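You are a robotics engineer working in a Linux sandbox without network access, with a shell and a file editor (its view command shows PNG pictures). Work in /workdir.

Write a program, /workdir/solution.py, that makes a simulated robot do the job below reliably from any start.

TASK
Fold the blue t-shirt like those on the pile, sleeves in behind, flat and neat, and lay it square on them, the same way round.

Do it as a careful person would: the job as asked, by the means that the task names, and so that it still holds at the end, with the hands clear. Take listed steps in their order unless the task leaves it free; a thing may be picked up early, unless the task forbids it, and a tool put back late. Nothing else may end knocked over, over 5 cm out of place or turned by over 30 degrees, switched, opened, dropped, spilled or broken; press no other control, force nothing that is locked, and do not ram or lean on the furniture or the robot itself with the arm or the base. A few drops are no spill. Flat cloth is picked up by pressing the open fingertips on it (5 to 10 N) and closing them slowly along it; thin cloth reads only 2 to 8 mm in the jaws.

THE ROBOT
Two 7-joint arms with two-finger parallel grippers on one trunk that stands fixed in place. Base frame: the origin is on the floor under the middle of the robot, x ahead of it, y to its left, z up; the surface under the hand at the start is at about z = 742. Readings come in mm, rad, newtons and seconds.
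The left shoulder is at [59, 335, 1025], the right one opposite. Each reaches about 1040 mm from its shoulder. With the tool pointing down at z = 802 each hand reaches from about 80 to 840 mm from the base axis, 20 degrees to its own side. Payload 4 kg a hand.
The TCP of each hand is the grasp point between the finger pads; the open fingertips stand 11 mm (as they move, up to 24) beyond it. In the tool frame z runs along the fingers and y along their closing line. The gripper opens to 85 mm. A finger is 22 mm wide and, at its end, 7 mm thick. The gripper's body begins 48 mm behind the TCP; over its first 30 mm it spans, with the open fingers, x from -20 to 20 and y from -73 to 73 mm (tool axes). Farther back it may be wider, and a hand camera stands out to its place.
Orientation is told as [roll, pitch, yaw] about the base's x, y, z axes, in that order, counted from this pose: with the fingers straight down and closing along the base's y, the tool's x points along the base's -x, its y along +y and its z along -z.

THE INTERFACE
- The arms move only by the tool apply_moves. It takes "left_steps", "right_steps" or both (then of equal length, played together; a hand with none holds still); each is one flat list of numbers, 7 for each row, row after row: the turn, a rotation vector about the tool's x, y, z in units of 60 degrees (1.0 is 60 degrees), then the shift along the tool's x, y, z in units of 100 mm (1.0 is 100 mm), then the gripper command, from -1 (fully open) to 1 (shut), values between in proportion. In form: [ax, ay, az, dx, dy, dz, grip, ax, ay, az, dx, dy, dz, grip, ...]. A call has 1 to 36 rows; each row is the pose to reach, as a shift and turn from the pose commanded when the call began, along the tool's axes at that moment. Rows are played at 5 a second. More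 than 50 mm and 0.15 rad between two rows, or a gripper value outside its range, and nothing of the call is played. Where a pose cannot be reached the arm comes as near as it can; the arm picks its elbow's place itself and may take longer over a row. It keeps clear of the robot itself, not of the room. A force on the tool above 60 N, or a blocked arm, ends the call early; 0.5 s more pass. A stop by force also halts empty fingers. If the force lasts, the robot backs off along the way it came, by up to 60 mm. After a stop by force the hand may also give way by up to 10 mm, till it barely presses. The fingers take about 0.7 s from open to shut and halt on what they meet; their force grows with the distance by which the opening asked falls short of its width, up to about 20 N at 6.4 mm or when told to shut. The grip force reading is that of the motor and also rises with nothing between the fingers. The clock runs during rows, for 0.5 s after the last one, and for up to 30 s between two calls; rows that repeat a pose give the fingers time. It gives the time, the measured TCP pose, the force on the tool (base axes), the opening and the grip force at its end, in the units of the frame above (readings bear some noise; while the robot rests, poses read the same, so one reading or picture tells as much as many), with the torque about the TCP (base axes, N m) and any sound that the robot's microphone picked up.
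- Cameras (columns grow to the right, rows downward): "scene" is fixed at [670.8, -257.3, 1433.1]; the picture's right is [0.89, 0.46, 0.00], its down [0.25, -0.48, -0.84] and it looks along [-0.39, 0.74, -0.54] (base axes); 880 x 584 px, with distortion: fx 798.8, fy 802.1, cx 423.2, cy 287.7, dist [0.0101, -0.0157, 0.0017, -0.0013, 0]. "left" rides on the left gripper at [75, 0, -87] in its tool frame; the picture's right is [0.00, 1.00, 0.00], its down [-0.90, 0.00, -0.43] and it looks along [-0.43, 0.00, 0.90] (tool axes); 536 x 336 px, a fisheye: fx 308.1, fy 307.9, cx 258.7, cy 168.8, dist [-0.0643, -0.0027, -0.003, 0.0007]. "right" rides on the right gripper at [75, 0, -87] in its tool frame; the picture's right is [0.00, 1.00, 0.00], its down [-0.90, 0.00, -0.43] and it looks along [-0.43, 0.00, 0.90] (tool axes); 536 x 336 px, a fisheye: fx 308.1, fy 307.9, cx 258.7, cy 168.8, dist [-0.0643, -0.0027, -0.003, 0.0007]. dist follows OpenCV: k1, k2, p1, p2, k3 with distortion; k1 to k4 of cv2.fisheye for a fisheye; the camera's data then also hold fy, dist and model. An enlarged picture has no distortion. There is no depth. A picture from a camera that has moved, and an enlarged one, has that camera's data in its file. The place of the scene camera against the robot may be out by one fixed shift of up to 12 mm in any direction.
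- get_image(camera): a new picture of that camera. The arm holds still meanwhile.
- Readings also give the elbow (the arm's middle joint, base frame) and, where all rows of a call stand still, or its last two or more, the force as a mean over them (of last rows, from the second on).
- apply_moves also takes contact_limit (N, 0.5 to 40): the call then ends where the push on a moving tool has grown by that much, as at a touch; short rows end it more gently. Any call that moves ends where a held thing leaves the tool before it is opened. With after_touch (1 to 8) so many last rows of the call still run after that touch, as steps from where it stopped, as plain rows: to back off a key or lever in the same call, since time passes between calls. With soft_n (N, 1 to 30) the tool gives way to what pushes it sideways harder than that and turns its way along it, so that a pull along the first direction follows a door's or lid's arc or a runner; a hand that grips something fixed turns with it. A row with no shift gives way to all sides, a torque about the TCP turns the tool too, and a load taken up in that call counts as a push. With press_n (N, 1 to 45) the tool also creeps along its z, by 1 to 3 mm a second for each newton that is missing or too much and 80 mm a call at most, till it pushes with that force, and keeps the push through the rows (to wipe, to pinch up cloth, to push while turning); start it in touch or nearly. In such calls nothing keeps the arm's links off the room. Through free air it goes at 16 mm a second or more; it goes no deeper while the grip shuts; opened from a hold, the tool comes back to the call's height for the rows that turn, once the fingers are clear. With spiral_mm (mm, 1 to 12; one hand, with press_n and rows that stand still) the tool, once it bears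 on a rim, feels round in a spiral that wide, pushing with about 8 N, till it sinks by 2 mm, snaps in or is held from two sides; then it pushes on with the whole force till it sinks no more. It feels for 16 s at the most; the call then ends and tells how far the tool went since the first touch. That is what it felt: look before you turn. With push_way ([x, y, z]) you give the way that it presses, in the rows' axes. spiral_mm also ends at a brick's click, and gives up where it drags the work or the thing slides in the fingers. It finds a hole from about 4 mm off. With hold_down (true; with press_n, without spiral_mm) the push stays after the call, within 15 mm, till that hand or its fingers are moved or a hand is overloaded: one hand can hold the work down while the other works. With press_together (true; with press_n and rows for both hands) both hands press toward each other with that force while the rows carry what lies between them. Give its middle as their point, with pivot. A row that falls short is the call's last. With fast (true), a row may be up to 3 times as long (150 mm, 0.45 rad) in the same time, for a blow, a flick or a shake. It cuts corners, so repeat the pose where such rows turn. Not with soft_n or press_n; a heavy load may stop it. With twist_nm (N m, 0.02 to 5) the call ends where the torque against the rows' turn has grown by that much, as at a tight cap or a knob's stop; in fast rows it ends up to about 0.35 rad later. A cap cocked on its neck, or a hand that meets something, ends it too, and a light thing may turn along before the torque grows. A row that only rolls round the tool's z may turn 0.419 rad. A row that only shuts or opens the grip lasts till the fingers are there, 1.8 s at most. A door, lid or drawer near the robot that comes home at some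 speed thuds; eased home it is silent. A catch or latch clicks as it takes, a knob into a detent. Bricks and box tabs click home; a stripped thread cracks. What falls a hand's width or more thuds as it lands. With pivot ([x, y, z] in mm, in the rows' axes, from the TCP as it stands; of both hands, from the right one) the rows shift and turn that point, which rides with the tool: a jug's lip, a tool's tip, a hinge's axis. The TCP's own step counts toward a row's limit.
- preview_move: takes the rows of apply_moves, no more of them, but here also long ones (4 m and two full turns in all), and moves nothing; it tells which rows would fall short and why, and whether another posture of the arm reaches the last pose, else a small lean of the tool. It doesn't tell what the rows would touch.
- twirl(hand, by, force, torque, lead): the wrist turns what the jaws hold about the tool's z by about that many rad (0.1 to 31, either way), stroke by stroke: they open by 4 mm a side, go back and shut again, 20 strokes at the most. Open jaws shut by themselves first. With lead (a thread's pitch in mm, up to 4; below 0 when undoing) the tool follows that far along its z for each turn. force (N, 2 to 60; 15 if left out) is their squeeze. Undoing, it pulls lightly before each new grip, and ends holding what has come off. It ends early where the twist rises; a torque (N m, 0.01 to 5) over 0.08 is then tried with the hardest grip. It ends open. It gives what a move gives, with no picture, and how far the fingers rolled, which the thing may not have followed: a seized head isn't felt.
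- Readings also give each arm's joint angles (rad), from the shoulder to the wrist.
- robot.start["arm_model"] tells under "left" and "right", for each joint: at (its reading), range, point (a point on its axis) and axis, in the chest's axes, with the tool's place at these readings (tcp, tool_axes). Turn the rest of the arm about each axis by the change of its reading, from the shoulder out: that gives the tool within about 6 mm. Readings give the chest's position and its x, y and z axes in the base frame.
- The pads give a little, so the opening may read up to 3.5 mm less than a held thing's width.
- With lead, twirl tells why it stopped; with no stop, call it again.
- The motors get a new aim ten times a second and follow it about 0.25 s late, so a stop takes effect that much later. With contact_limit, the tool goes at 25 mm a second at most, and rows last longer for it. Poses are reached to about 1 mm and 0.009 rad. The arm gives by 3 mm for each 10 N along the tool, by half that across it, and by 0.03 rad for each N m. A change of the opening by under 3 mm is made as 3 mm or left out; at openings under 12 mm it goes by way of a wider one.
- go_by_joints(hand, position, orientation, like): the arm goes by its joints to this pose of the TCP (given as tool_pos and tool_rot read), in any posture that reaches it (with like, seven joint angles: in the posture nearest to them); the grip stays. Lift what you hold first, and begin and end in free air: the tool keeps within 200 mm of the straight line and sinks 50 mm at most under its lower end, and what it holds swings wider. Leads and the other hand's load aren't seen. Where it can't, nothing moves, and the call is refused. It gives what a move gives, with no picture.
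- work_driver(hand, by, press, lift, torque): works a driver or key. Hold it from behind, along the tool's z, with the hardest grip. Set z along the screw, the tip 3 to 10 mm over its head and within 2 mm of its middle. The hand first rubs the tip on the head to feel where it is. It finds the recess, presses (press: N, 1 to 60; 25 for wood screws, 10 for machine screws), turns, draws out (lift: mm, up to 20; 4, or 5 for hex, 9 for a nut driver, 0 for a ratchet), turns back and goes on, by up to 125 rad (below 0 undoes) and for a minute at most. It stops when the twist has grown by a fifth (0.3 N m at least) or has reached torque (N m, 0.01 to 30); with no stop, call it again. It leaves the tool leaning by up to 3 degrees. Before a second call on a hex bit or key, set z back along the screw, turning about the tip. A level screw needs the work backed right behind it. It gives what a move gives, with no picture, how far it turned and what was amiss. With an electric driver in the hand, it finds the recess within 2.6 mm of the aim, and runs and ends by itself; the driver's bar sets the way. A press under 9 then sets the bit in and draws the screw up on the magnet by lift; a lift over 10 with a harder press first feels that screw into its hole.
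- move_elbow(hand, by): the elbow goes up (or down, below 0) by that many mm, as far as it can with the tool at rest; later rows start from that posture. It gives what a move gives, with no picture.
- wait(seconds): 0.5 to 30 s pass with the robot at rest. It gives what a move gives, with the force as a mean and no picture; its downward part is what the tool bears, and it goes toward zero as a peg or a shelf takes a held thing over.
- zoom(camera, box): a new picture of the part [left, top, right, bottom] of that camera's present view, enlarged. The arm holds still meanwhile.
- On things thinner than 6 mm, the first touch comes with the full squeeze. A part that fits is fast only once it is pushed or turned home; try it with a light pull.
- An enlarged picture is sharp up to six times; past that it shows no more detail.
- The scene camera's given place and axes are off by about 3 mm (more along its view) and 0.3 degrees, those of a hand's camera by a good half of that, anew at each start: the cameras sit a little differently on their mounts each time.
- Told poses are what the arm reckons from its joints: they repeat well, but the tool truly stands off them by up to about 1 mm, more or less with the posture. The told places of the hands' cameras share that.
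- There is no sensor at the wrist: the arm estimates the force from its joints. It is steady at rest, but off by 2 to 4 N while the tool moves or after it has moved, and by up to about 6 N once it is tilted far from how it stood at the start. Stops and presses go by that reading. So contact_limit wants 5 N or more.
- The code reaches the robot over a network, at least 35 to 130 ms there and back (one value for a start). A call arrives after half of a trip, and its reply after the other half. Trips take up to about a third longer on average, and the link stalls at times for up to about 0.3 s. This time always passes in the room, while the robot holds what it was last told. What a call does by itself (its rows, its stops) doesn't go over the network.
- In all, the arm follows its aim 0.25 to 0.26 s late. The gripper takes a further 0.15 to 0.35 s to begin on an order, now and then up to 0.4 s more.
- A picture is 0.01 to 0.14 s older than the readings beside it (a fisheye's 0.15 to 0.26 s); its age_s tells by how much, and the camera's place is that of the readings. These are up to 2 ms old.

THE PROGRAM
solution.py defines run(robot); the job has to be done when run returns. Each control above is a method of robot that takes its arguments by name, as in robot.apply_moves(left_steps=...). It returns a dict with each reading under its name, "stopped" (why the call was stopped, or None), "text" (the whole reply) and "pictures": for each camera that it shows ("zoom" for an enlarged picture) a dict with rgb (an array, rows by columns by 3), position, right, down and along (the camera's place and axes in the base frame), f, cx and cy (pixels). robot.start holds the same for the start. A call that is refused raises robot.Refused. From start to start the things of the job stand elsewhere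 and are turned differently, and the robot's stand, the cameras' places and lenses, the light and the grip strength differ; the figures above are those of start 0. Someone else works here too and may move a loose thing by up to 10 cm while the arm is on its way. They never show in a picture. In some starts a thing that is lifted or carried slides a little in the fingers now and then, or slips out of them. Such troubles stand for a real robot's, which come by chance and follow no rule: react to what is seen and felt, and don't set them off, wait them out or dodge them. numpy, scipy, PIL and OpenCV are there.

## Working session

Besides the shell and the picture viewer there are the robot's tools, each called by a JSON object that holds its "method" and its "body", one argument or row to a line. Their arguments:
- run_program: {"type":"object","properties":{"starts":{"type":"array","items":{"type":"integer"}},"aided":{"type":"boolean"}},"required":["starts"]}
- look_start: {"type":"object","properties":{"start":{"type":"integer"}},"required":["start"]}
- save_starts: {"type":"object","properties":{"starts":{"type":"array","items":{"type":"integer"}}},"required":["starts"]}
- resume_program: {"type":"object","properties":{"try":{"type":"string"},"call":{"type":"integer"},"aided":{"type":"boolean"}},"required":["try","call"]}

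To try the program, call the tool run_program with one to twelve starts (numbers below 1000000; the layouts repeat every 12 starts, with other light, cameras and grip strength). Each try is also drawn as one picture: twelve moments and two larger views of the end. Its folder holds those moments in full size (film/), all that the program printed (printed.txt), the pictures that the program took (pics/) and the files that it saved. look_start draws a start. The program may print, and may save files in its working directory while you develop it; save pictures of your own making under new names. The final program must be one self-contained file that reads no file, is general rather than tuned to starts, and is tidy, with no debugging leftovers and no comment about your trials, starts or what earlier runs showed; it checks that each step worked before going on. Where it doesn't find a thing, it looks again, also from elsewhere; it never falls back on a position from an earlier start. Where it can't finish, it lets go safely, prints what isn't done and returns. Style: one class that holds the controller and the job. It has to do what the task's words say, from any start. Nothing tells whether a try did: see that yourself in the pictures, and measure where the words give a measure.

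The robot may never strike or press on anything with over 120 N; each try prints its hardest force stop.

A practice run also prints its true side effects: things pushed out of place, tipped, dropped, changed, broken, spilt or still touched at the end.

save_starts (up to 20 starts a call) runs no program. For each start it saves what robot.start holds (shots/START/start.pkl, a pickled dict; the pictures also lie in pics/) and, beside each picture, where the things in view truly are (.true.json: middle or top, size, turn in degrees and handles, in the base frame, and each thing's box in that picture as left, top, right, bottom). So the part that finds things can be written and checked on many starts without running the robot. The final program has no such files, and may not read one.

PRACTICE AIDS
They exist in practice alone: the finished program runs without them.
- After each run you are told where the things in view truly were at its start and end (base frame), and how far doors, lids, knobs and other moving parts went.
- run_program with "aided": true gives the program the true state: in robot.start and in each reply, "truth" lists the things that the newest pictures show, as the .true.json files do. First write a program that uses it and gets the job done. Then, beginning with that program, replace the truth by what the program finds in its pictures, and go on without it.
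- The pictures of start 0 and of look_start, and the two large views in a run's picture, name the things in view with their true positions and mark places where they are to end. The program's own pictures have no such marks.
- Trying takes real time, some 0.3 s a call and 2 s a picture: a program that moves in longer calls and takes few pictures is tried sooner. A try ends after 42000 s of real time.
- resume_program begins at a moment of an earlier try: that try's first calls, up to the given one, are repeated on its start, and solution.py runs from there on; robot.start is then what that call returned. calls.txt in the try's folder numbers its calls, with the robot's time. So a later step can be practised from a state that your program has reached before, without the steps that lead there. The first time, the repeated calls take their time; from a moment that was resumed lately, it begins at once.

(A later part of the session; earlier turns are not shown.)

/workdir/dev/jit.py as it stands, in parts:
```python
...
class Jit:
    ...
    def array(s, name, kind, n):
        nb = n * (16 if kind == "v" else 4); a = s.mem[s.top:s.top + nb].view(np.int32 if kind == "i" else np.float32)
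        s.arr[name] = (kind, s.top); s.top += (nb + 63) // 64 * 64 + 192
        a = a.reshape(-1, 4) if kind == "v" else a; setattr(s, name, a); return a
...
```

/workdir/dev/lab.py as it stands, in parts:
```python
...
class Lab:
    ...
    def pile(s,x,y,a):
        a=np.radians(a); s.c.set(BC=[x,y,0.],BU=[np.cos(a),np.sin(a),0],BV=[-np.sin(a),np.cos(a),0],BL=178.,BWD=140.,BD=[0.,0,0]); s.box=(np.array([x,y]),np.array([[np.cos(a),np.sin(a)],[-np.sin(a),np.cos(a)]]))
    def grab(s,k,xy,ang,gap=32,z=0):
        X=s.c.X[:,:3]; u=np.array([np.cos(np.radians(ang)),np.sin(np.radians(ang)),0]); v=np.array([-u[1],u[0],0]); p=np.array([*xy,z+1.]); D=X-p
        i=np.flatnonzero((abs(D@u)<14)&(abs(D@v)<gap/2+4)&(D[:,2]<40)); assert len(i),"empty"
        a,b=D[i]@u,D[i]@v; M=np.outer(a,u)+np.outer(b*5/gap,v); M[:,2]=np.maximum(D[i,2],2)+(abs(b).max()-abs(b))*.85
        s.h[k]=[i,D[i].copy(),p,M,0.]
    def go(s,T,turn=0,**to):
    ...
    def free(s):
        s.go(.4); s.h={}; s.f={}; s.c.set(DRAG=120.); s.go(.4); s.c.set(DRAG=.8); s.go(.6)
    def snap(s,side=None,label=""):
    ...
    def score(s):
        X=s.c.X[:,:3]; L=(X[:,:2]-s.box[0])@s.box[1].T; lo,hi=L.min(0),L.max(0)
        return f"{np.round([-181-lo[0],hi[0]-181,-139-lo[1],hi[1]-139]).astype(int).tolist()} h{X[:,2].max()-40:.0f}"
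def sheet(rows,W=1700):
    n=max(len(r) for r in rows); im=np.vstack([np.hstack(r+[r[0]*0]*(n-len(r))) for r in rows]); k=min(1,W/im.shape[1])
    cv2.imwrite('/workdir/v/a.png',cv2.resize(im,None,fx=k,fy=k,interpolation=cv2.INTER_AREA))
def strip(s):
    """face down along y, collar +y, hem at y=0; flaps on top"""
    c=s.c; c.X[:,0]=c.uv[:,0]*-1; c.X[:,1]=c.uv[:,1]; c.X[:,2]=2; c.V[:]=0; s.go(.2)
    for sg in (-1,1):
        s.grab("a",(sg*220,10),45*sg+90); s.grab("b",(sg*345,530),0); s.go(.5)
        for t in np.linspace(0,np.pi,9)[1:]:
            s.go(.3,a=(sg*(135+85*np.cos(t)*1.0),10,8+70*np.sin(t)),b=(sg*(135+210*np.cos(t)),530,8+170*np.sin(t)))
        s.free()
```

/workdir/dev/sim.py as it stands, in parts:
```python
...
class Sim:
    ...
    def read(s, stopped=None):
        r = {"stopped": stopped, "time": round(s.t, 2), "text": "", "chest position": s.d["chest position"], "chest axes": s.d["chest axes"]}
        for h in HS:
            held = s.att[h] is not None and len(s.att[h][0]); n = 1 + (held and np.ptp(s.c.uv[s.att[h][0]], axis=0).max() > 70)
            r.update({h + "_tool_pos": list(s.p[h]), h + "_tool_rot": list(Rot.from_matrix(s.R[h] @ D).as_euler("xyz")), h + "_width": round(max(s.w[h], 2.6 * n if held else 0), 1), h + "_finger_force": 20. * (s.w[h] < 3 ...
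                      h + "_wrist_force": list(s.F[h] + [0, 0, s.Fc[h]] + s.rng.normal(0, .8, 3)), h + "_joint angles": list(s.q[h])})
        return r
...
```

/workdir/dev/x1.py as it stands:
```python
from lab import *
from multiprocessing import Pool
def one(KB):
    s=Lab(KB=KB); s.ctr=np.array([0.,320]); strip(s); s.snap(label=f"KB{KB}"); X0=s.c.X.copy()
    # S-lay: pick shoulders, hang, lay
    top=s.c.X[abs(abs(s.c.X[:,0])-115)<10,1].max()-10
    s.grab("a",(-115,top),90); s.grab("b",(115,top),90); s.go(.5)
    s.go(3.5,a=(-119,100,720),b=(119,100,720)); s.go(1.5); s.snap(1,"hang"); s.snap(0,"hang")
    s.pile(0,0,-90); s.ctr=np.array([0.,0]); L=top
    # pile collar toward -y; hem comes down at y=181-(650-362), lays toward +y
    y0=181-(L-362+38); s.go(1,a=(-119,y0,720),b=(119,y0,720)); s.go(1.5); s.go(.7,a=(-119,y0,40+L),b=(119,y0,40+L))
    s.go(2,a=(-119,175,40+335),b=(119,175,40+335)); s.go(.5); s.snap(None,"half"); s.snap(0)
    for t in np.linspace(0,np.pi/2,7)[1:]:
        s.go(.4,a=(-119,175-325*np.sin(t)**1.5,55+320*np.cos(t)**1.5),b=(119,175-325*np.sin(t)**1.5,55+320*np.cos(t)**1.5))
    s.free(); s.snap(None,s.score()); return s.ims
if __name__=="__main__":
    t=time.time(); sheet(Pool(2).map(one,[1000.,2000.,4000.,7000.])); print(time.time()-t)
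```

View /workdir/v/a.png

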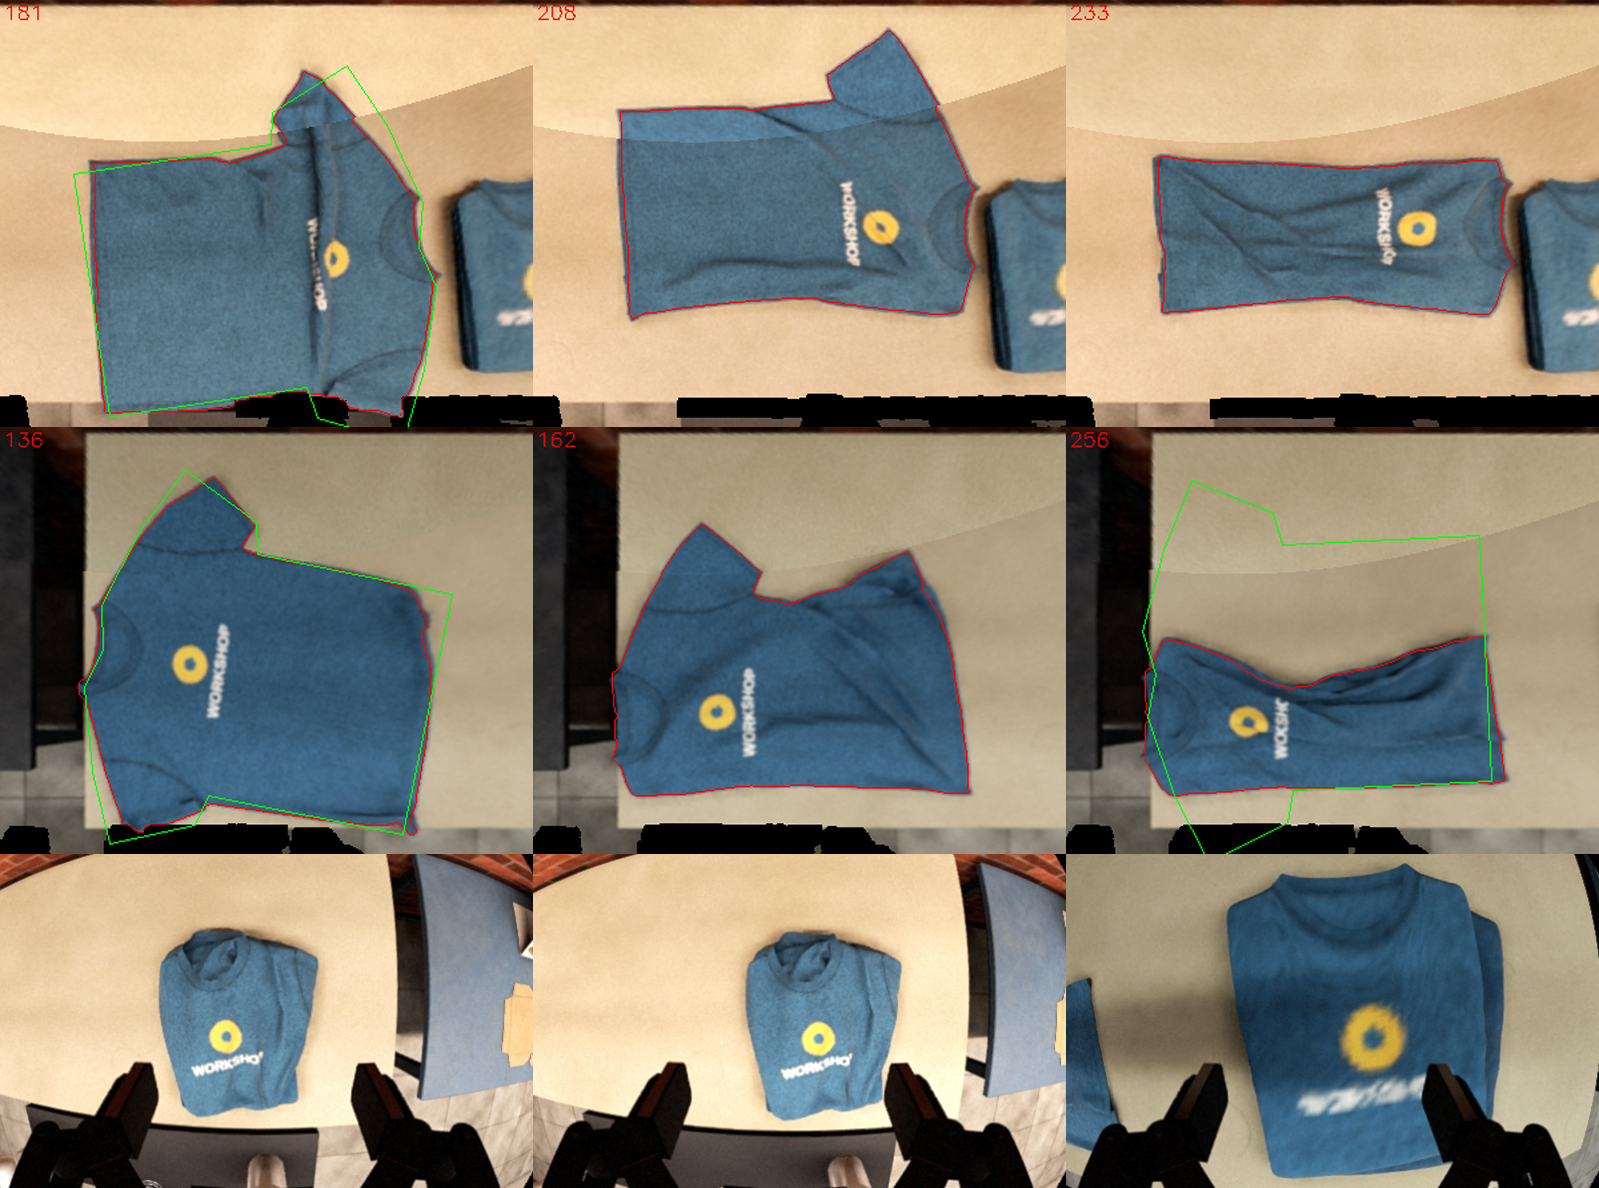

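```bash
cd /workdir/dev; python3 - <<'EOF'
s=open('x1.py').read()
s=s.replace('''    top=s.c.X[abs(abs(s.c.X[:,0])-115)<10,1].max()-10
    s.grab("a",(-115,top),90); s.grab("b",(115,top),90); s.go(.5)''','''    tops=[s.c.X[abs(s.c.X[:,0]-x)<14,1].max()-10 for x in (-115,115)]; top=np.mean(tops)
    s.grab("a",(-115,tops[0]),90); s.grab("b",(115,tops[1]),90); s.go(.5)''')
open('x1.py','w').write(s)
EOF
OMP_NUM_THREADS=1 python3 x1.py
```

```text
13.7196364402771
```

View /workdir/v/a.png

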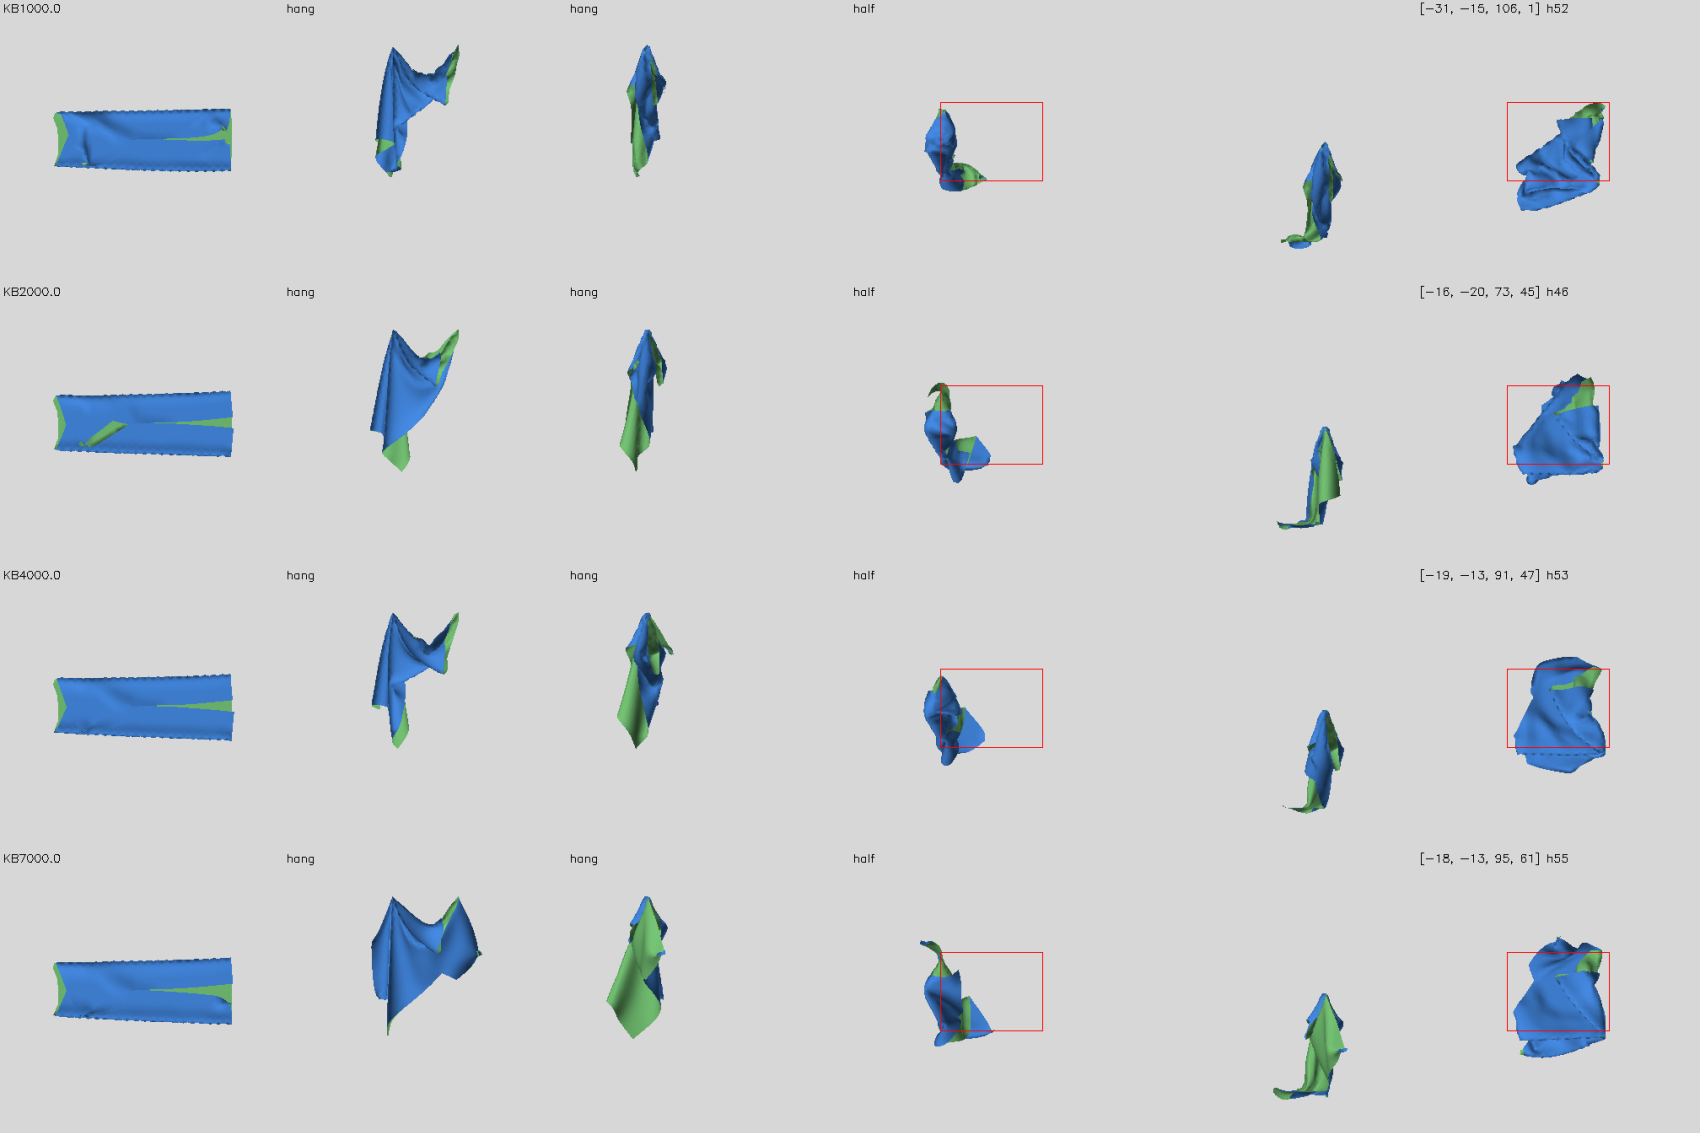

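```bash
cd /workdir/dev; cat > x2.py <<'EOF'
from lab import *
from multiprocessing import Pool
def one(KB):
    s=Lab(KB=KB); s.ctr=np.array([0.,320]); c=s.c; c.X[:,0]=c.uv[:,0]*-1; c.X[:,1]=c.uv[:,1]; c.X[:,2]=2; s.go(.2); sg=1
    s.grab("a",(sg*220,10),45*sg+90); s.grab("b",(sg*345,530),0); s.go(.5); s.snap()
    for k,t in enumerate(np.linspace(0,np.pi,9)[1:]):
        s.go(.3,a=(sg*(135+85*np.cos(t)*1.0),10,8+70*np.sin(t)),b=(sg*(135+210*np.cos(t)),530,8+170*np.sin(t)))
        if k in(1,3,5): s.snap(1 if k==3 else None)
    s.go(.4); s.snap(); s.free(); s.snap(); print(KB,np.round(c.X[c.key,:3]).tolist(),c.X[:,0].max()); return s.ims
if __name__=="__main__":
    t=time.time(); sheet(Pool(2).map(one,[2000.,7000.])); print(time.time()-t)
EOF
OMP_NUM_THREADS=1 python3 x2.py
```

```text
7000.0 [[51.0, 4.0, 13.0], [-227.0, -0.0, 2.0], [-357.0, 536.0, 2.0], [-110.0, 542.0, 20.0], [0.0, 618.0, 2.0]] 119.981186
2000.0 [[-1.0, 17.0, 7.0], [-227.0, -0.0, 2.0], [-357.0, 536.0, 2.0], [-53.0, 529.0, 14.0], [0.0, 618.0, 2.0]] 113.94909
1.3477962017059326
```

View /workdir/v/a.png

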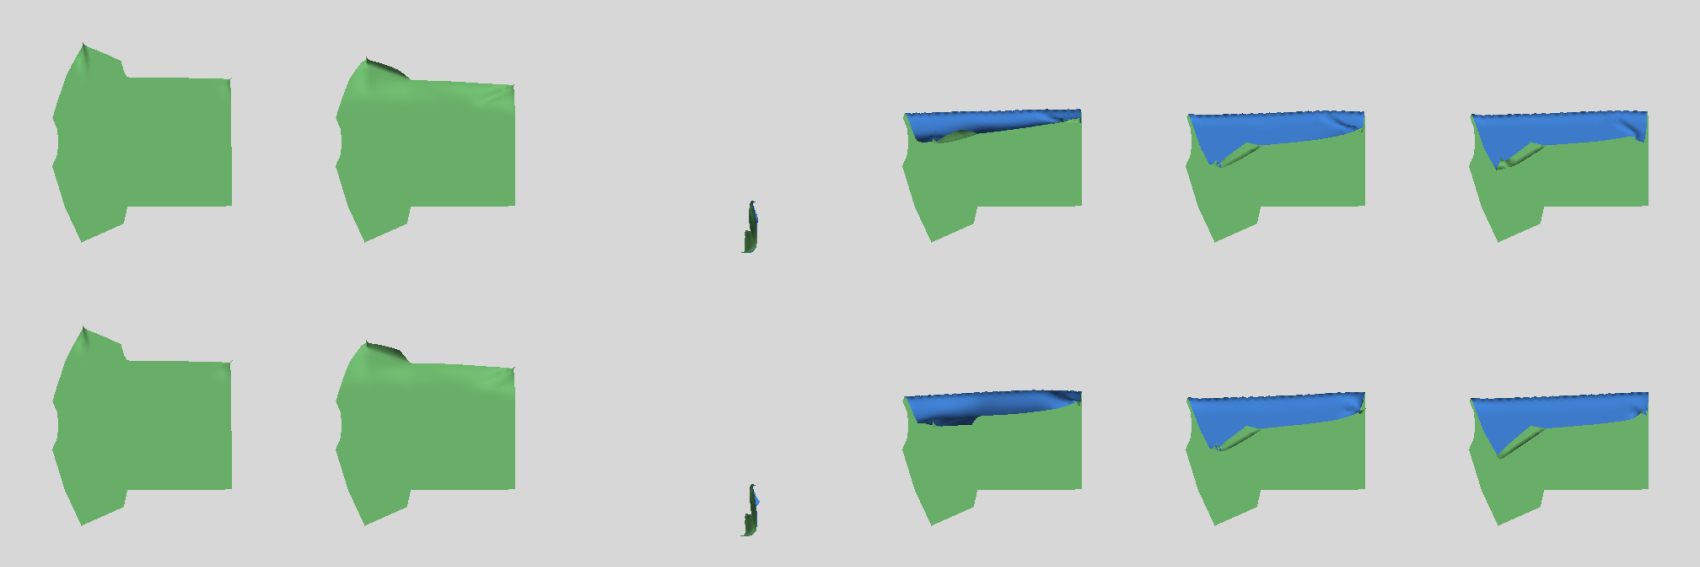

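```bash
cd /workdir/dev; python3 - <<'EOF'
s=open('lab.py').read()
i=s.index("        for t in np.linspace(0,np.pi,9)")
s=s[:i]+'''        s.go(1.2,a=(sg*138,10,80),b=(sg*138,530,198)); s.go(.3); s.go(1.4,a=(sg*68,10,12),b=(sg*-57,530,14))
        s.free()
'''
open('lab.py','w').write(s)
EOF
cat > x1.py <<'EOF'
from lab import *
from multiprocessing import Pool
def shoulders(s,off=115):
    tops=[s.c.X[abs(s.c.X[:,0]-x)<14,1].max()-10 for x in (-off,off)]
    s.grab("a",(-off,tops[0]),90); s.grab("b",(off,tops[1]),90); s.go(.5); return np.mean(tops)
def both(s,T,w,y,z): s.go(T,a=(-w,y,z),b=(w,y,z))
def one(KB):
    s=Lab(KB=KB); s.ctr=np.array([0.,320]); strip(s); s.snap(label=f"KB{KB}"); X0=s.c.X.copy()
    L=shoulders(s); w=119
    both(s,3.5,w,100,720); s.go(1.5); s.snap(1,"hang"); s.snap(0,"hang")
    s.pile(0,0,-90); s.ctr=np.array([0.,0])
    y0=181-(L-330); both(s,1,w,y0,720); s.go(1.5); both(s,.7,w,y0,40+L)
    both(s,2,w,178,40+330); s.go(.5); s.snap(None,"half")
    both(s,2.4,w,-145,56); s.free(); s.snap(None,s.score())
    s.c.X[:]=X0; s.c.V[:]=0; s.pile(0,-215,-90); s.go(.1); s.ctr=np.array([0.,0])
    s.grab("a",(-95,12),0); s.grab("b",(95,12),0); s.go(.5); both(s,.6,97,0,65); end=-34-(L-330-12)+12; both(s,1.8,97,end,60); both(s,.4,97,end,48); s.free(); s.snap()
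    top=shoulders(s); both(s,2,w,-34,40+330); s.go(.4); s.snap(0); both(s,2.4,w,-215-145,56); s.free(); s.ctr=np.array([0.,-215]); s.snap(None,s.score())
    return s.ims
if __name__=="__main__":
    t=time.time(); sheet(Pool(2).map(one,[1000.,2000.,4000.,7000.]),1900); print(time.time()-t)
EOF
OMP_NUM_THREADS=1 python3 x1.py
```

```text
20.46143341064453
```

View /workdir/v/a.png

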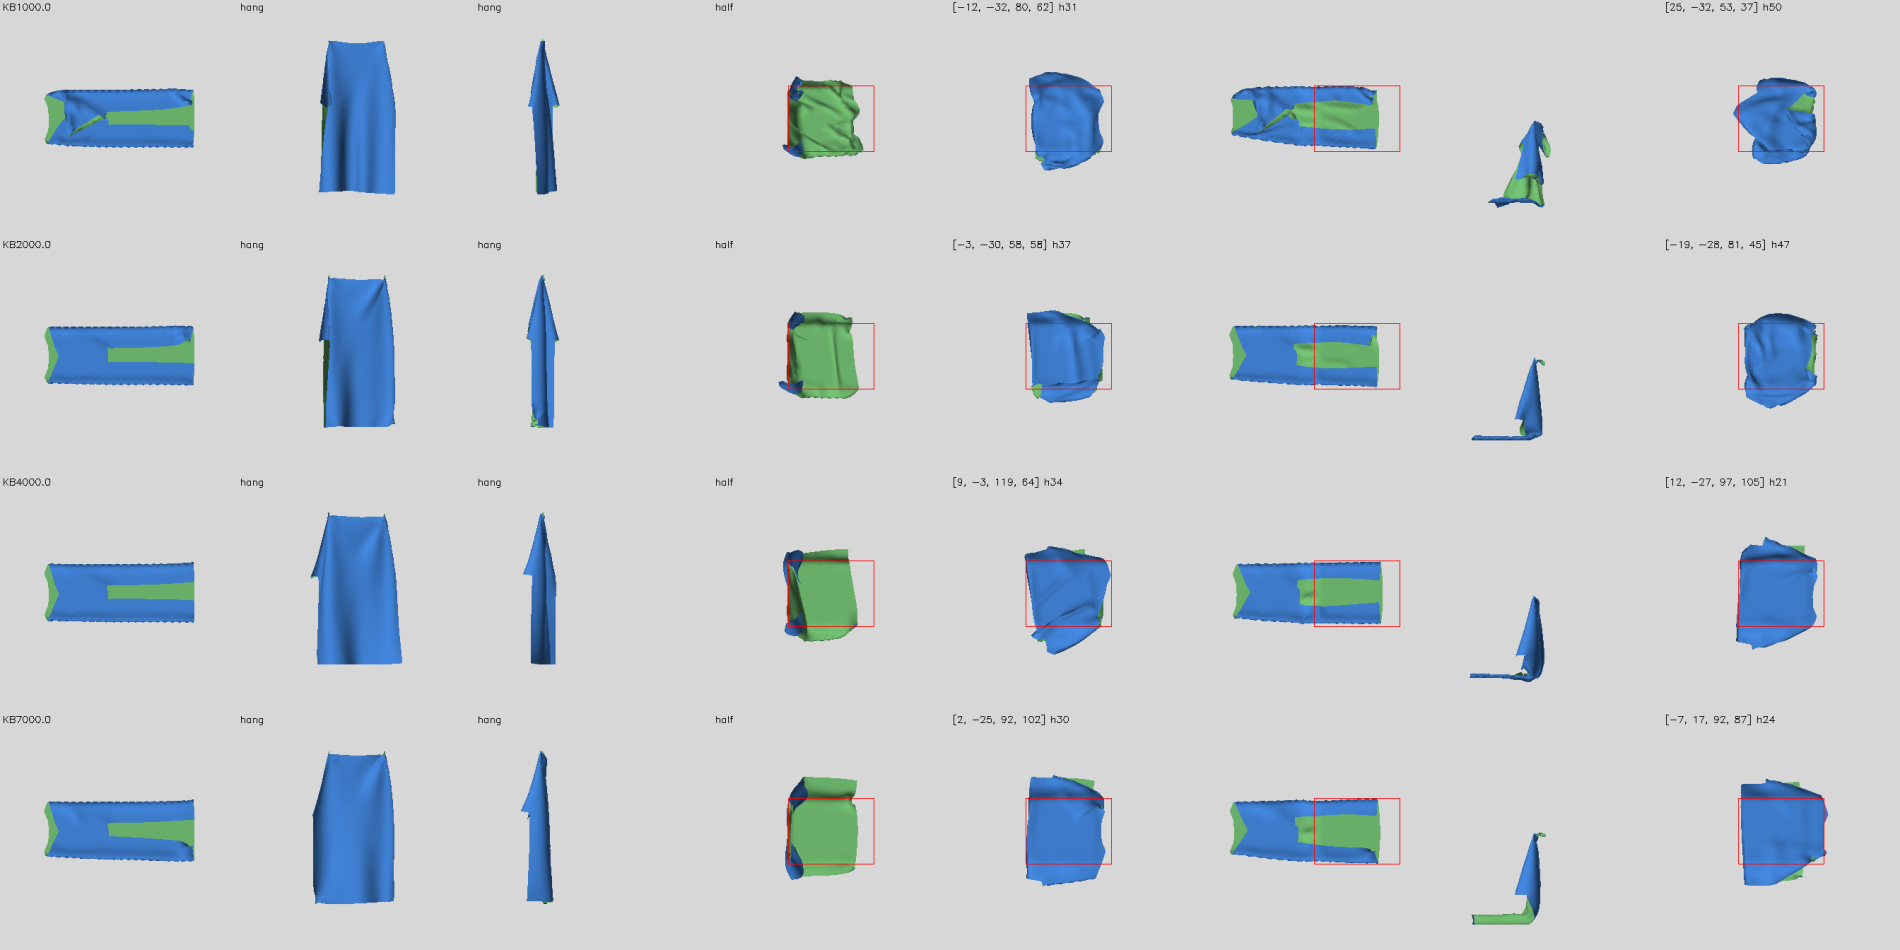

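```bash
cd /workdir
cd dev; cat > x3.py <<'EOF'
from lab import *
from multiprocessing import Pool
def one(arg):
    KB,F,MUC=arg
    s=Lab(KB=KB,MUC=MUC); c=s.c; s.ctr=np.array([450.,0]); c.X[:,0]=c.uv[:,1]; c.X[:,1]=c.uv[:,0]; c.X[:,2]=2; s.go(.2)
    s.grab("a",(10,220),45); s.grab("b",(10,-220),-45); s.go(.5)
    two=lambda T,x,z,w=224: s.go(T,a=(x,w,z),b=(x,-w,z))
    two(3,500,720); s.go(1); two(.6,640,680); s.go(1); two(2,F,F-15); s.go(.3); two(1.8,2*F-25,14); s.free(); s.snap(label=f"{arg}")
    X=c.X; A=140; m=abs(X[:,1]-A)<14; hem=X[(c.uv[:,1]<1)&m,0].mean(); lo=X[m,0].min(); sh=X[m,0].max(); print(arg,lo,hem,sh)
    x0,x1=lo+10,min(hem,sh)-10; s.grab("a",(x0,A),0); s.grab("b",(x1,A),0); s.go(.5); x0-=2; x1+=2
    two=lambda T,y,z: s.go(T,a=(x0,y,z),b=(x1,y,z))
    two(3,-90,600); s.go(1); s.snap(1); s.snap(0); s.pile(lo+178,0,0); s.ctr=np.array([lo+178.,0])
    two(.6,90,570); s.go(1); two(.3,90,530); two(1.6,-137,40+262); s.go(.4); s.snap(); s.snap(0); two(1.8,122,40+20); s.free(); s.snap(None,s.score())
    return s.ims
if __name__=="__main__":
    t=time.time(); sheet(Pool(2).map(one,[(1000.,305,.8),(2000.,305,.8),(4000.,305,.8),(7000.,305,.8),(4000.,290,.5)]),1800); print(time.time()-t)
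EOF
OMP_NUM_THREADS=1 python3 x3.py
```

```text
(2000.0, 305, 0.8) 339.57272 569.7485 650.43365
(4000.0, 305, 0.8) 337.00113 570.0047 648.88763
(1000.0, 305, 0.8) 339.03052 569.31793 651.6724
(7000.0, 305, 0.8) 339.05145 569.6622 650.70746
(4000.0, 290, 0.5) 320.58594 543.8974 649.2524
19.501800298690796
```

View /workdir/v/a.png

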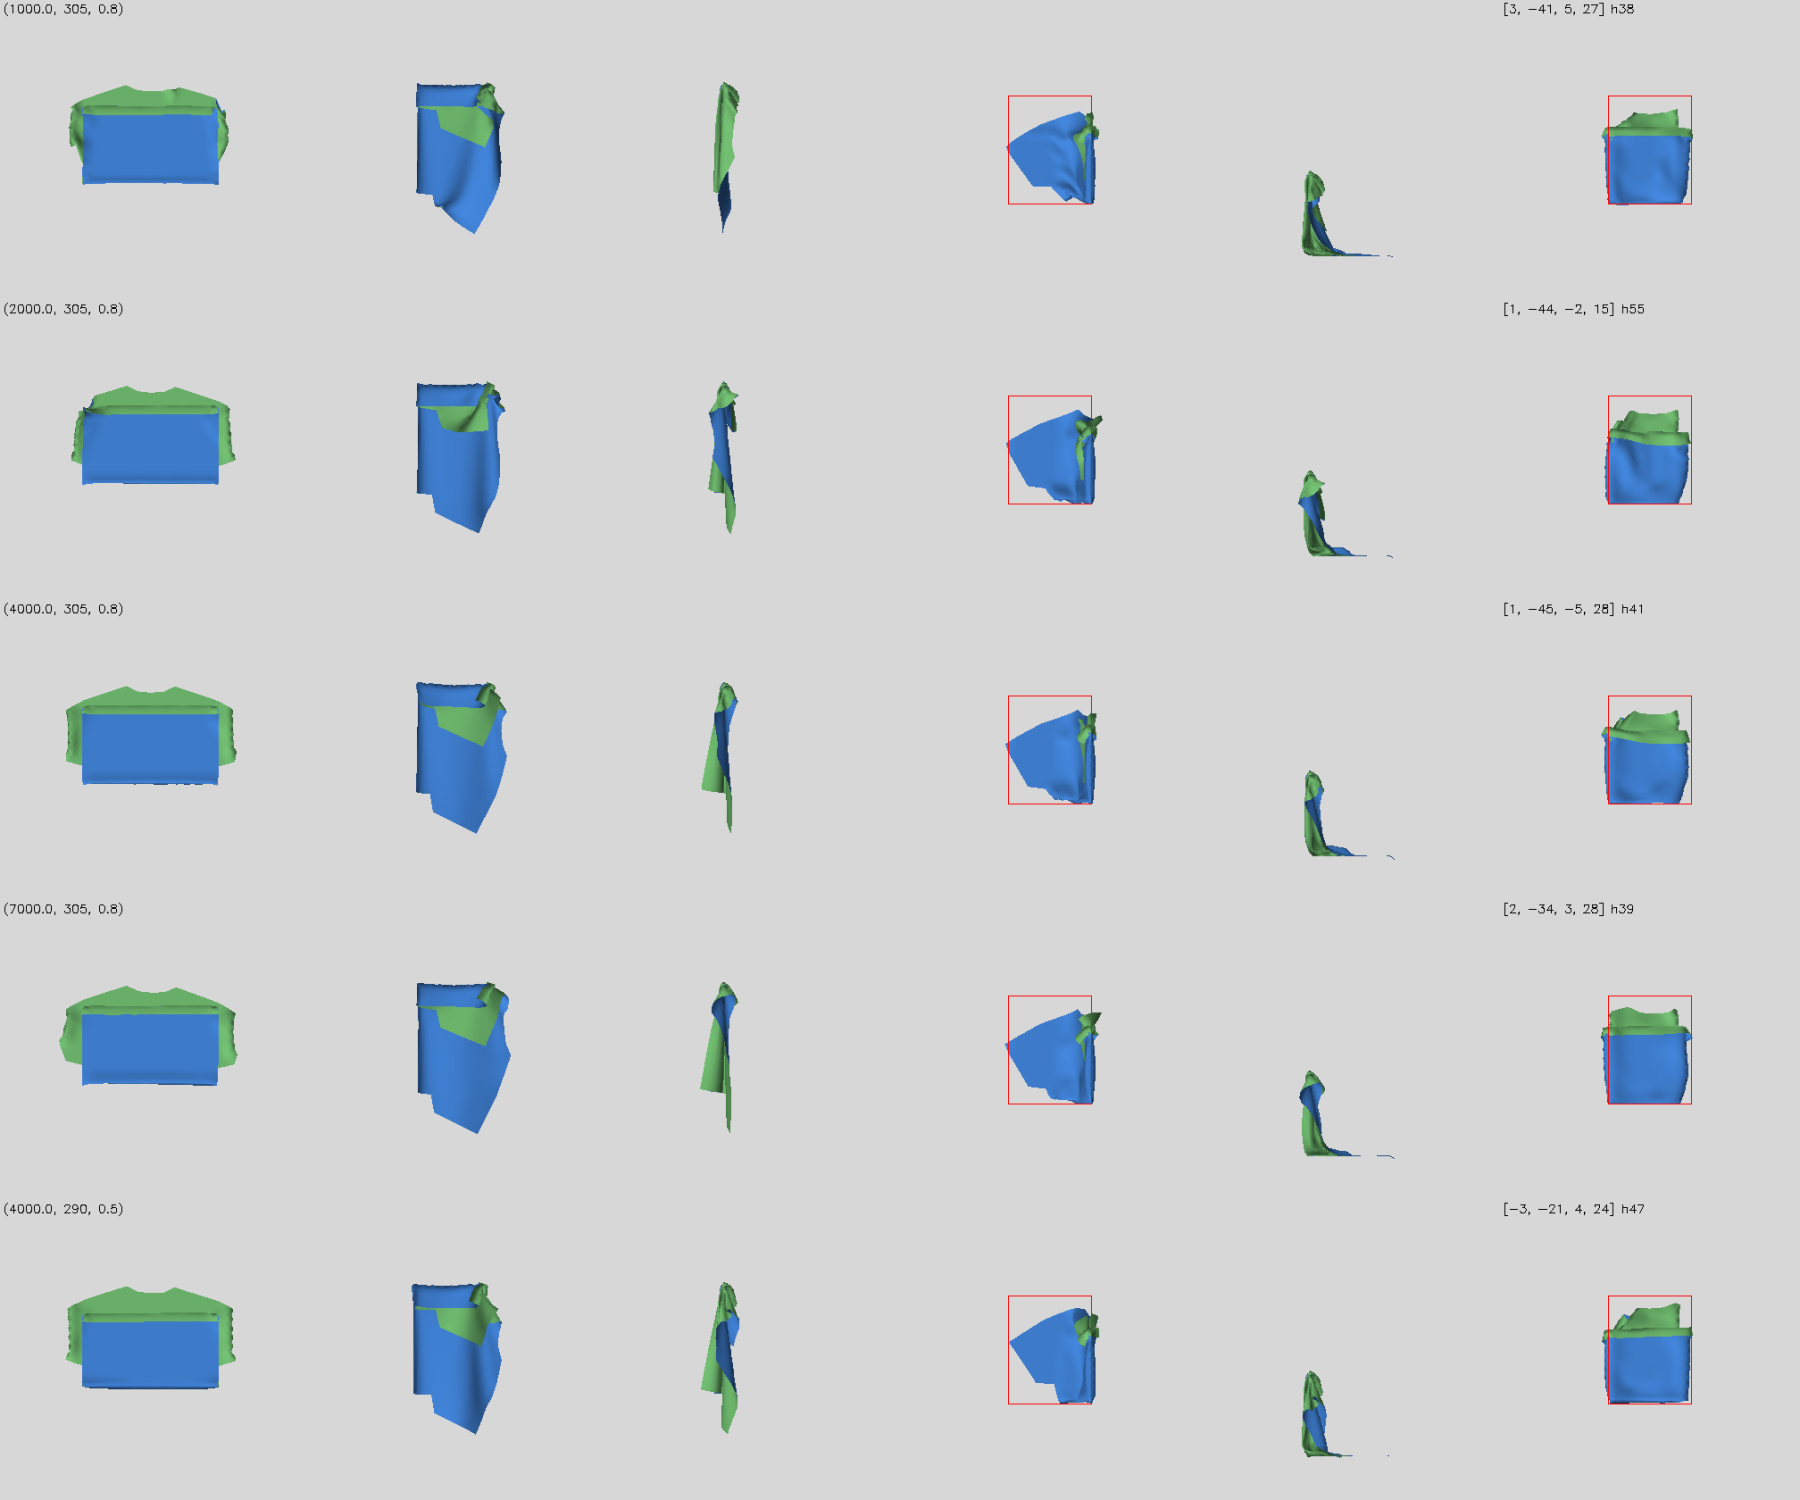

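```bash
cd /workdir/dev; cat >> lab.py <<'EOF'
def taut(s,u,extra=3):
    """span of the hands along unit u (from a to b) at which the held edge is just taut"""
    (i,_,_,M,_),(j,_,_,N,_)=s.h["a"],s.h["b"]; U=s.c.uv
    return (np.linalg.norm(U[i][:,None]-U[j][None],axis=2)+(M@u)[:,None]-(N@u)[None]).min()+extra
EOF
cat > x3.py <<'EOF'
from lab import *
from multiprocessing import Pool
def one(arg):
    KB,F,MUC=arg
    s=Lab(KB=KB,MUC=MUC); c=s.c; s.ctr=np.array([450.,0]); c.X[:,0]=c.uv[:,1]; c.X[:,1]=c.uv[:,0]; c.X[:,2]=2; s.go(.2)
    s.grab("a",(9,221),-45); s.grab("b",(9,-221),45); s.go(.5); w=taut(s,np.array([0,-1,0]))/2
    two=lambda T,x,z: s.go(T,a=(x,w,z),b=(x,-w,z))
    two(3,500,720); s.go(1); two(.6,640,680); s.go(1); s.snap(0); two(2,F-25,F-15); s.go(.3); two(1.8,2*F-25,14); s.free(); s.snap(label=f"{arg}")
    X=c.X; A=140; m=abs(X[:,1]-A)<14; hem=X[(c.uv[:,1]<1)&m,0].mean(); lo=X[m,0].min(); sh=X[m,0].max(); print(arg,w,lo,hem,sh,X[:,0].max()-lo)
    x0,x1=lo+10,min(hem,sh)-6; s.grab("a",(x0,A),0); s.grab("b",(x1,A),0); s.go(.5); e=(taut(s,np.array([1,0,0]))-(x1-x0))/2; x0-=e; x1+=e
    two=lambda T,y,z: s.go(T,a=(x0,y,z),b=(x1,y,z))
    two(3,-90,600); s.go(1); s.snap(1); s.snap(0); s.pile(lo+178,0,0); s.ctr=np.array([lo+178.,0])
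    two(.6,-90,570); s.go(1); two(.3,-90,530); two(1.6,137,40+262); s.go(.4); s.snap(0); two(1.8,-115,40+20); s.free(); s.snap(None,s.score())
    return s.ims
if __name__=="__main__":
    t=time.time(); sheet(Pool(2).map(one,[(1000.,305,.8),(2000.,315,.8),(4000.,305,.8),(7000.,315,.8),(4000.,290,.5)]),1800); print(time.time()-t)
EOF
OMP_NUM_THREADS=1 python3 x3.py
```

```text
(1000.0, 305, 0.8) 215.03605701373175 329.51038 589.5097 622.9385 312.73407
(7000.0, 315, 0.8) 215.03605701373175 336.92383 611.9402 631.8783 297.88354
(2000.0, 315, 0.8) 215.03605701373175 331.02005 608.7868 627.01544 305.58762
(4000.0, 305, 0.8) 215.03605701373175 326.8237 589.0594 629.93176 303.80453
(4000.0, 290, 0.5) 215.03605701373175 312.4941 566.07904 620.92163 314.36215
24.571921586990356
```

View /workdir/v/a.png

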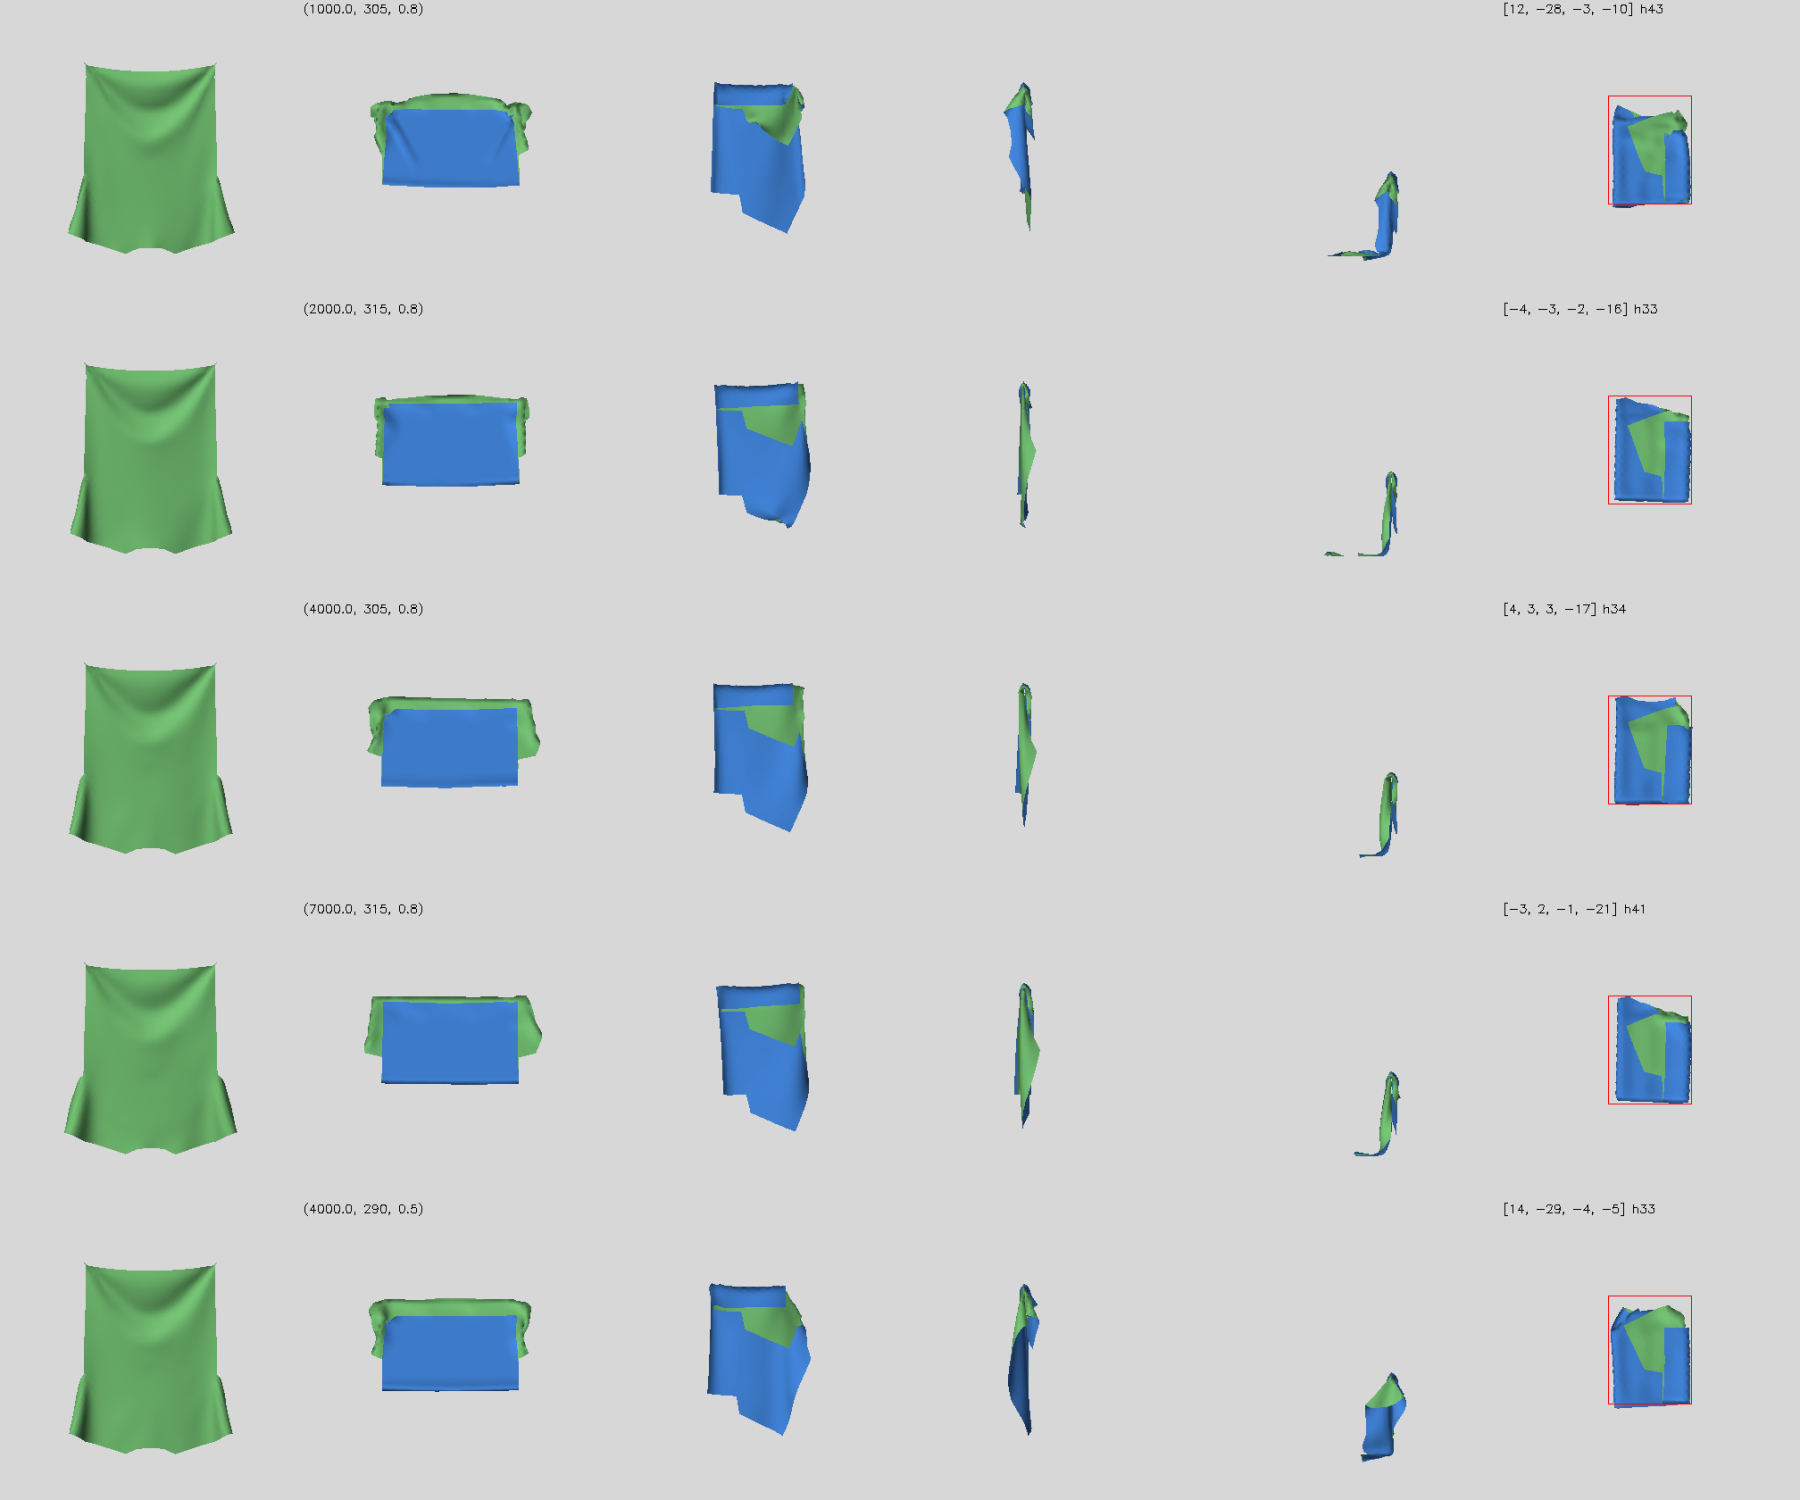

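```bash
cd /workdir; cat dev/real.py; cat shots/2/pics/000_right.true.json 2>/dev/null || ls shots/2 shots/2/pics; ls runs/010_start110/pics | tr '\n' ' '; grep -n "truth" runs/006_start7/printed.txt | tail -5; ls runs/006_start7/pics | tr '\n' ' '
```

```text
import sys,glob,json,numpy as np,cv2,os
sys.path.insert(0,'/workdir/dev')
def load(f):
    p=json.load(open(f[:-4]+'.json')); p={k:np.array(v) if isinstance(v,list) else v for k,v in p.items()}; p['rgb']=cv2.imread(f)[...,::-1].copy(); return p
{"time_s": 0.0, "things": [{"name": "blue t-shirt", "centre": [411.0, 185.0, 783.0], "corners": [[547.0, 148.0, 744.0], [446.0, 300.0, 749.0], [286.0, 261.0, 755.0], [369.0, 79.0, 771.0]], "top_z": 883.0, "own_corners": [[290.0, 262.0, 744.0], [416.0, 203.0, 743.0], [308.0, 132.0, 745.0], [363.0, 279.0, 743.0]], "lies_open": 0.13, "neck": [544.0, 141.0, 751.0], "box": [322, 23, 478, 212]}, {"name": "folded blue t-shirt", "centre": [428.0, -248.0, 771.0], "size": [286.0, 372.0, 20.0], "yaw": -84.0, "tilt": 0, "foot_top_z": [762.0, 781.0], "box": [5, -11, 210, 244]}, {"name": "folded blue t-shirt", "centre": [433.0, -250.0, 751.0], "size": [286.0, 372.0, 20.0], "yaw": -87.0, "tilt": 0, "foot_top_z": [738.0, 764.0], "box": [9, -8, 192, 125]}]}000_left.json 000_left.png 000_right.json 000_right.png 000_scene.json 000_scene.png 007_left.json 007_left.png 008_right.json 008_right.png 011_right.json 011_right.png 015_right.json 015_right.png 018_left.json 018_left.png 019_right.json 019_right.png 023_left.json 023_left.png 024_right.json 024_right.png 032_right.json 032_right.png 041_right.json 041_right.png 056_left.json 056_left.png 069_left.json 069_left.png 070_right.json 070_right.png 084_left.json 084_left.png 085_right.json 085_right.png 100_left.json 100_left.png 101_right.json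 101_right.png 111_left.json 111_left.png 112_right.json 112_right.png 121_right.json 121_right.png 124_left.json 124_left.png 125_right.json 125_right.png 137_right.json 137_right.png 140_right.json 140_right.png 000_left.json 000_left.png 000_right.json 000_right.png 000_scene.json 000_scene.png 005_left.json 005_left.png 006_right.json 006_right.png 011_scene.json 011_scene.png 013_right.json 013_right.png 021_scene.json 021_scene.png 025_right.json 025_right.png 026_left.json 026_left.png 032_scene.json 032_scene.png 036_right.json 036_right.png 037_left.json 037_left.png 045_scene.json 045_scene.png 049_right.json 049_right.png 050_left.json 050_left.png 
```

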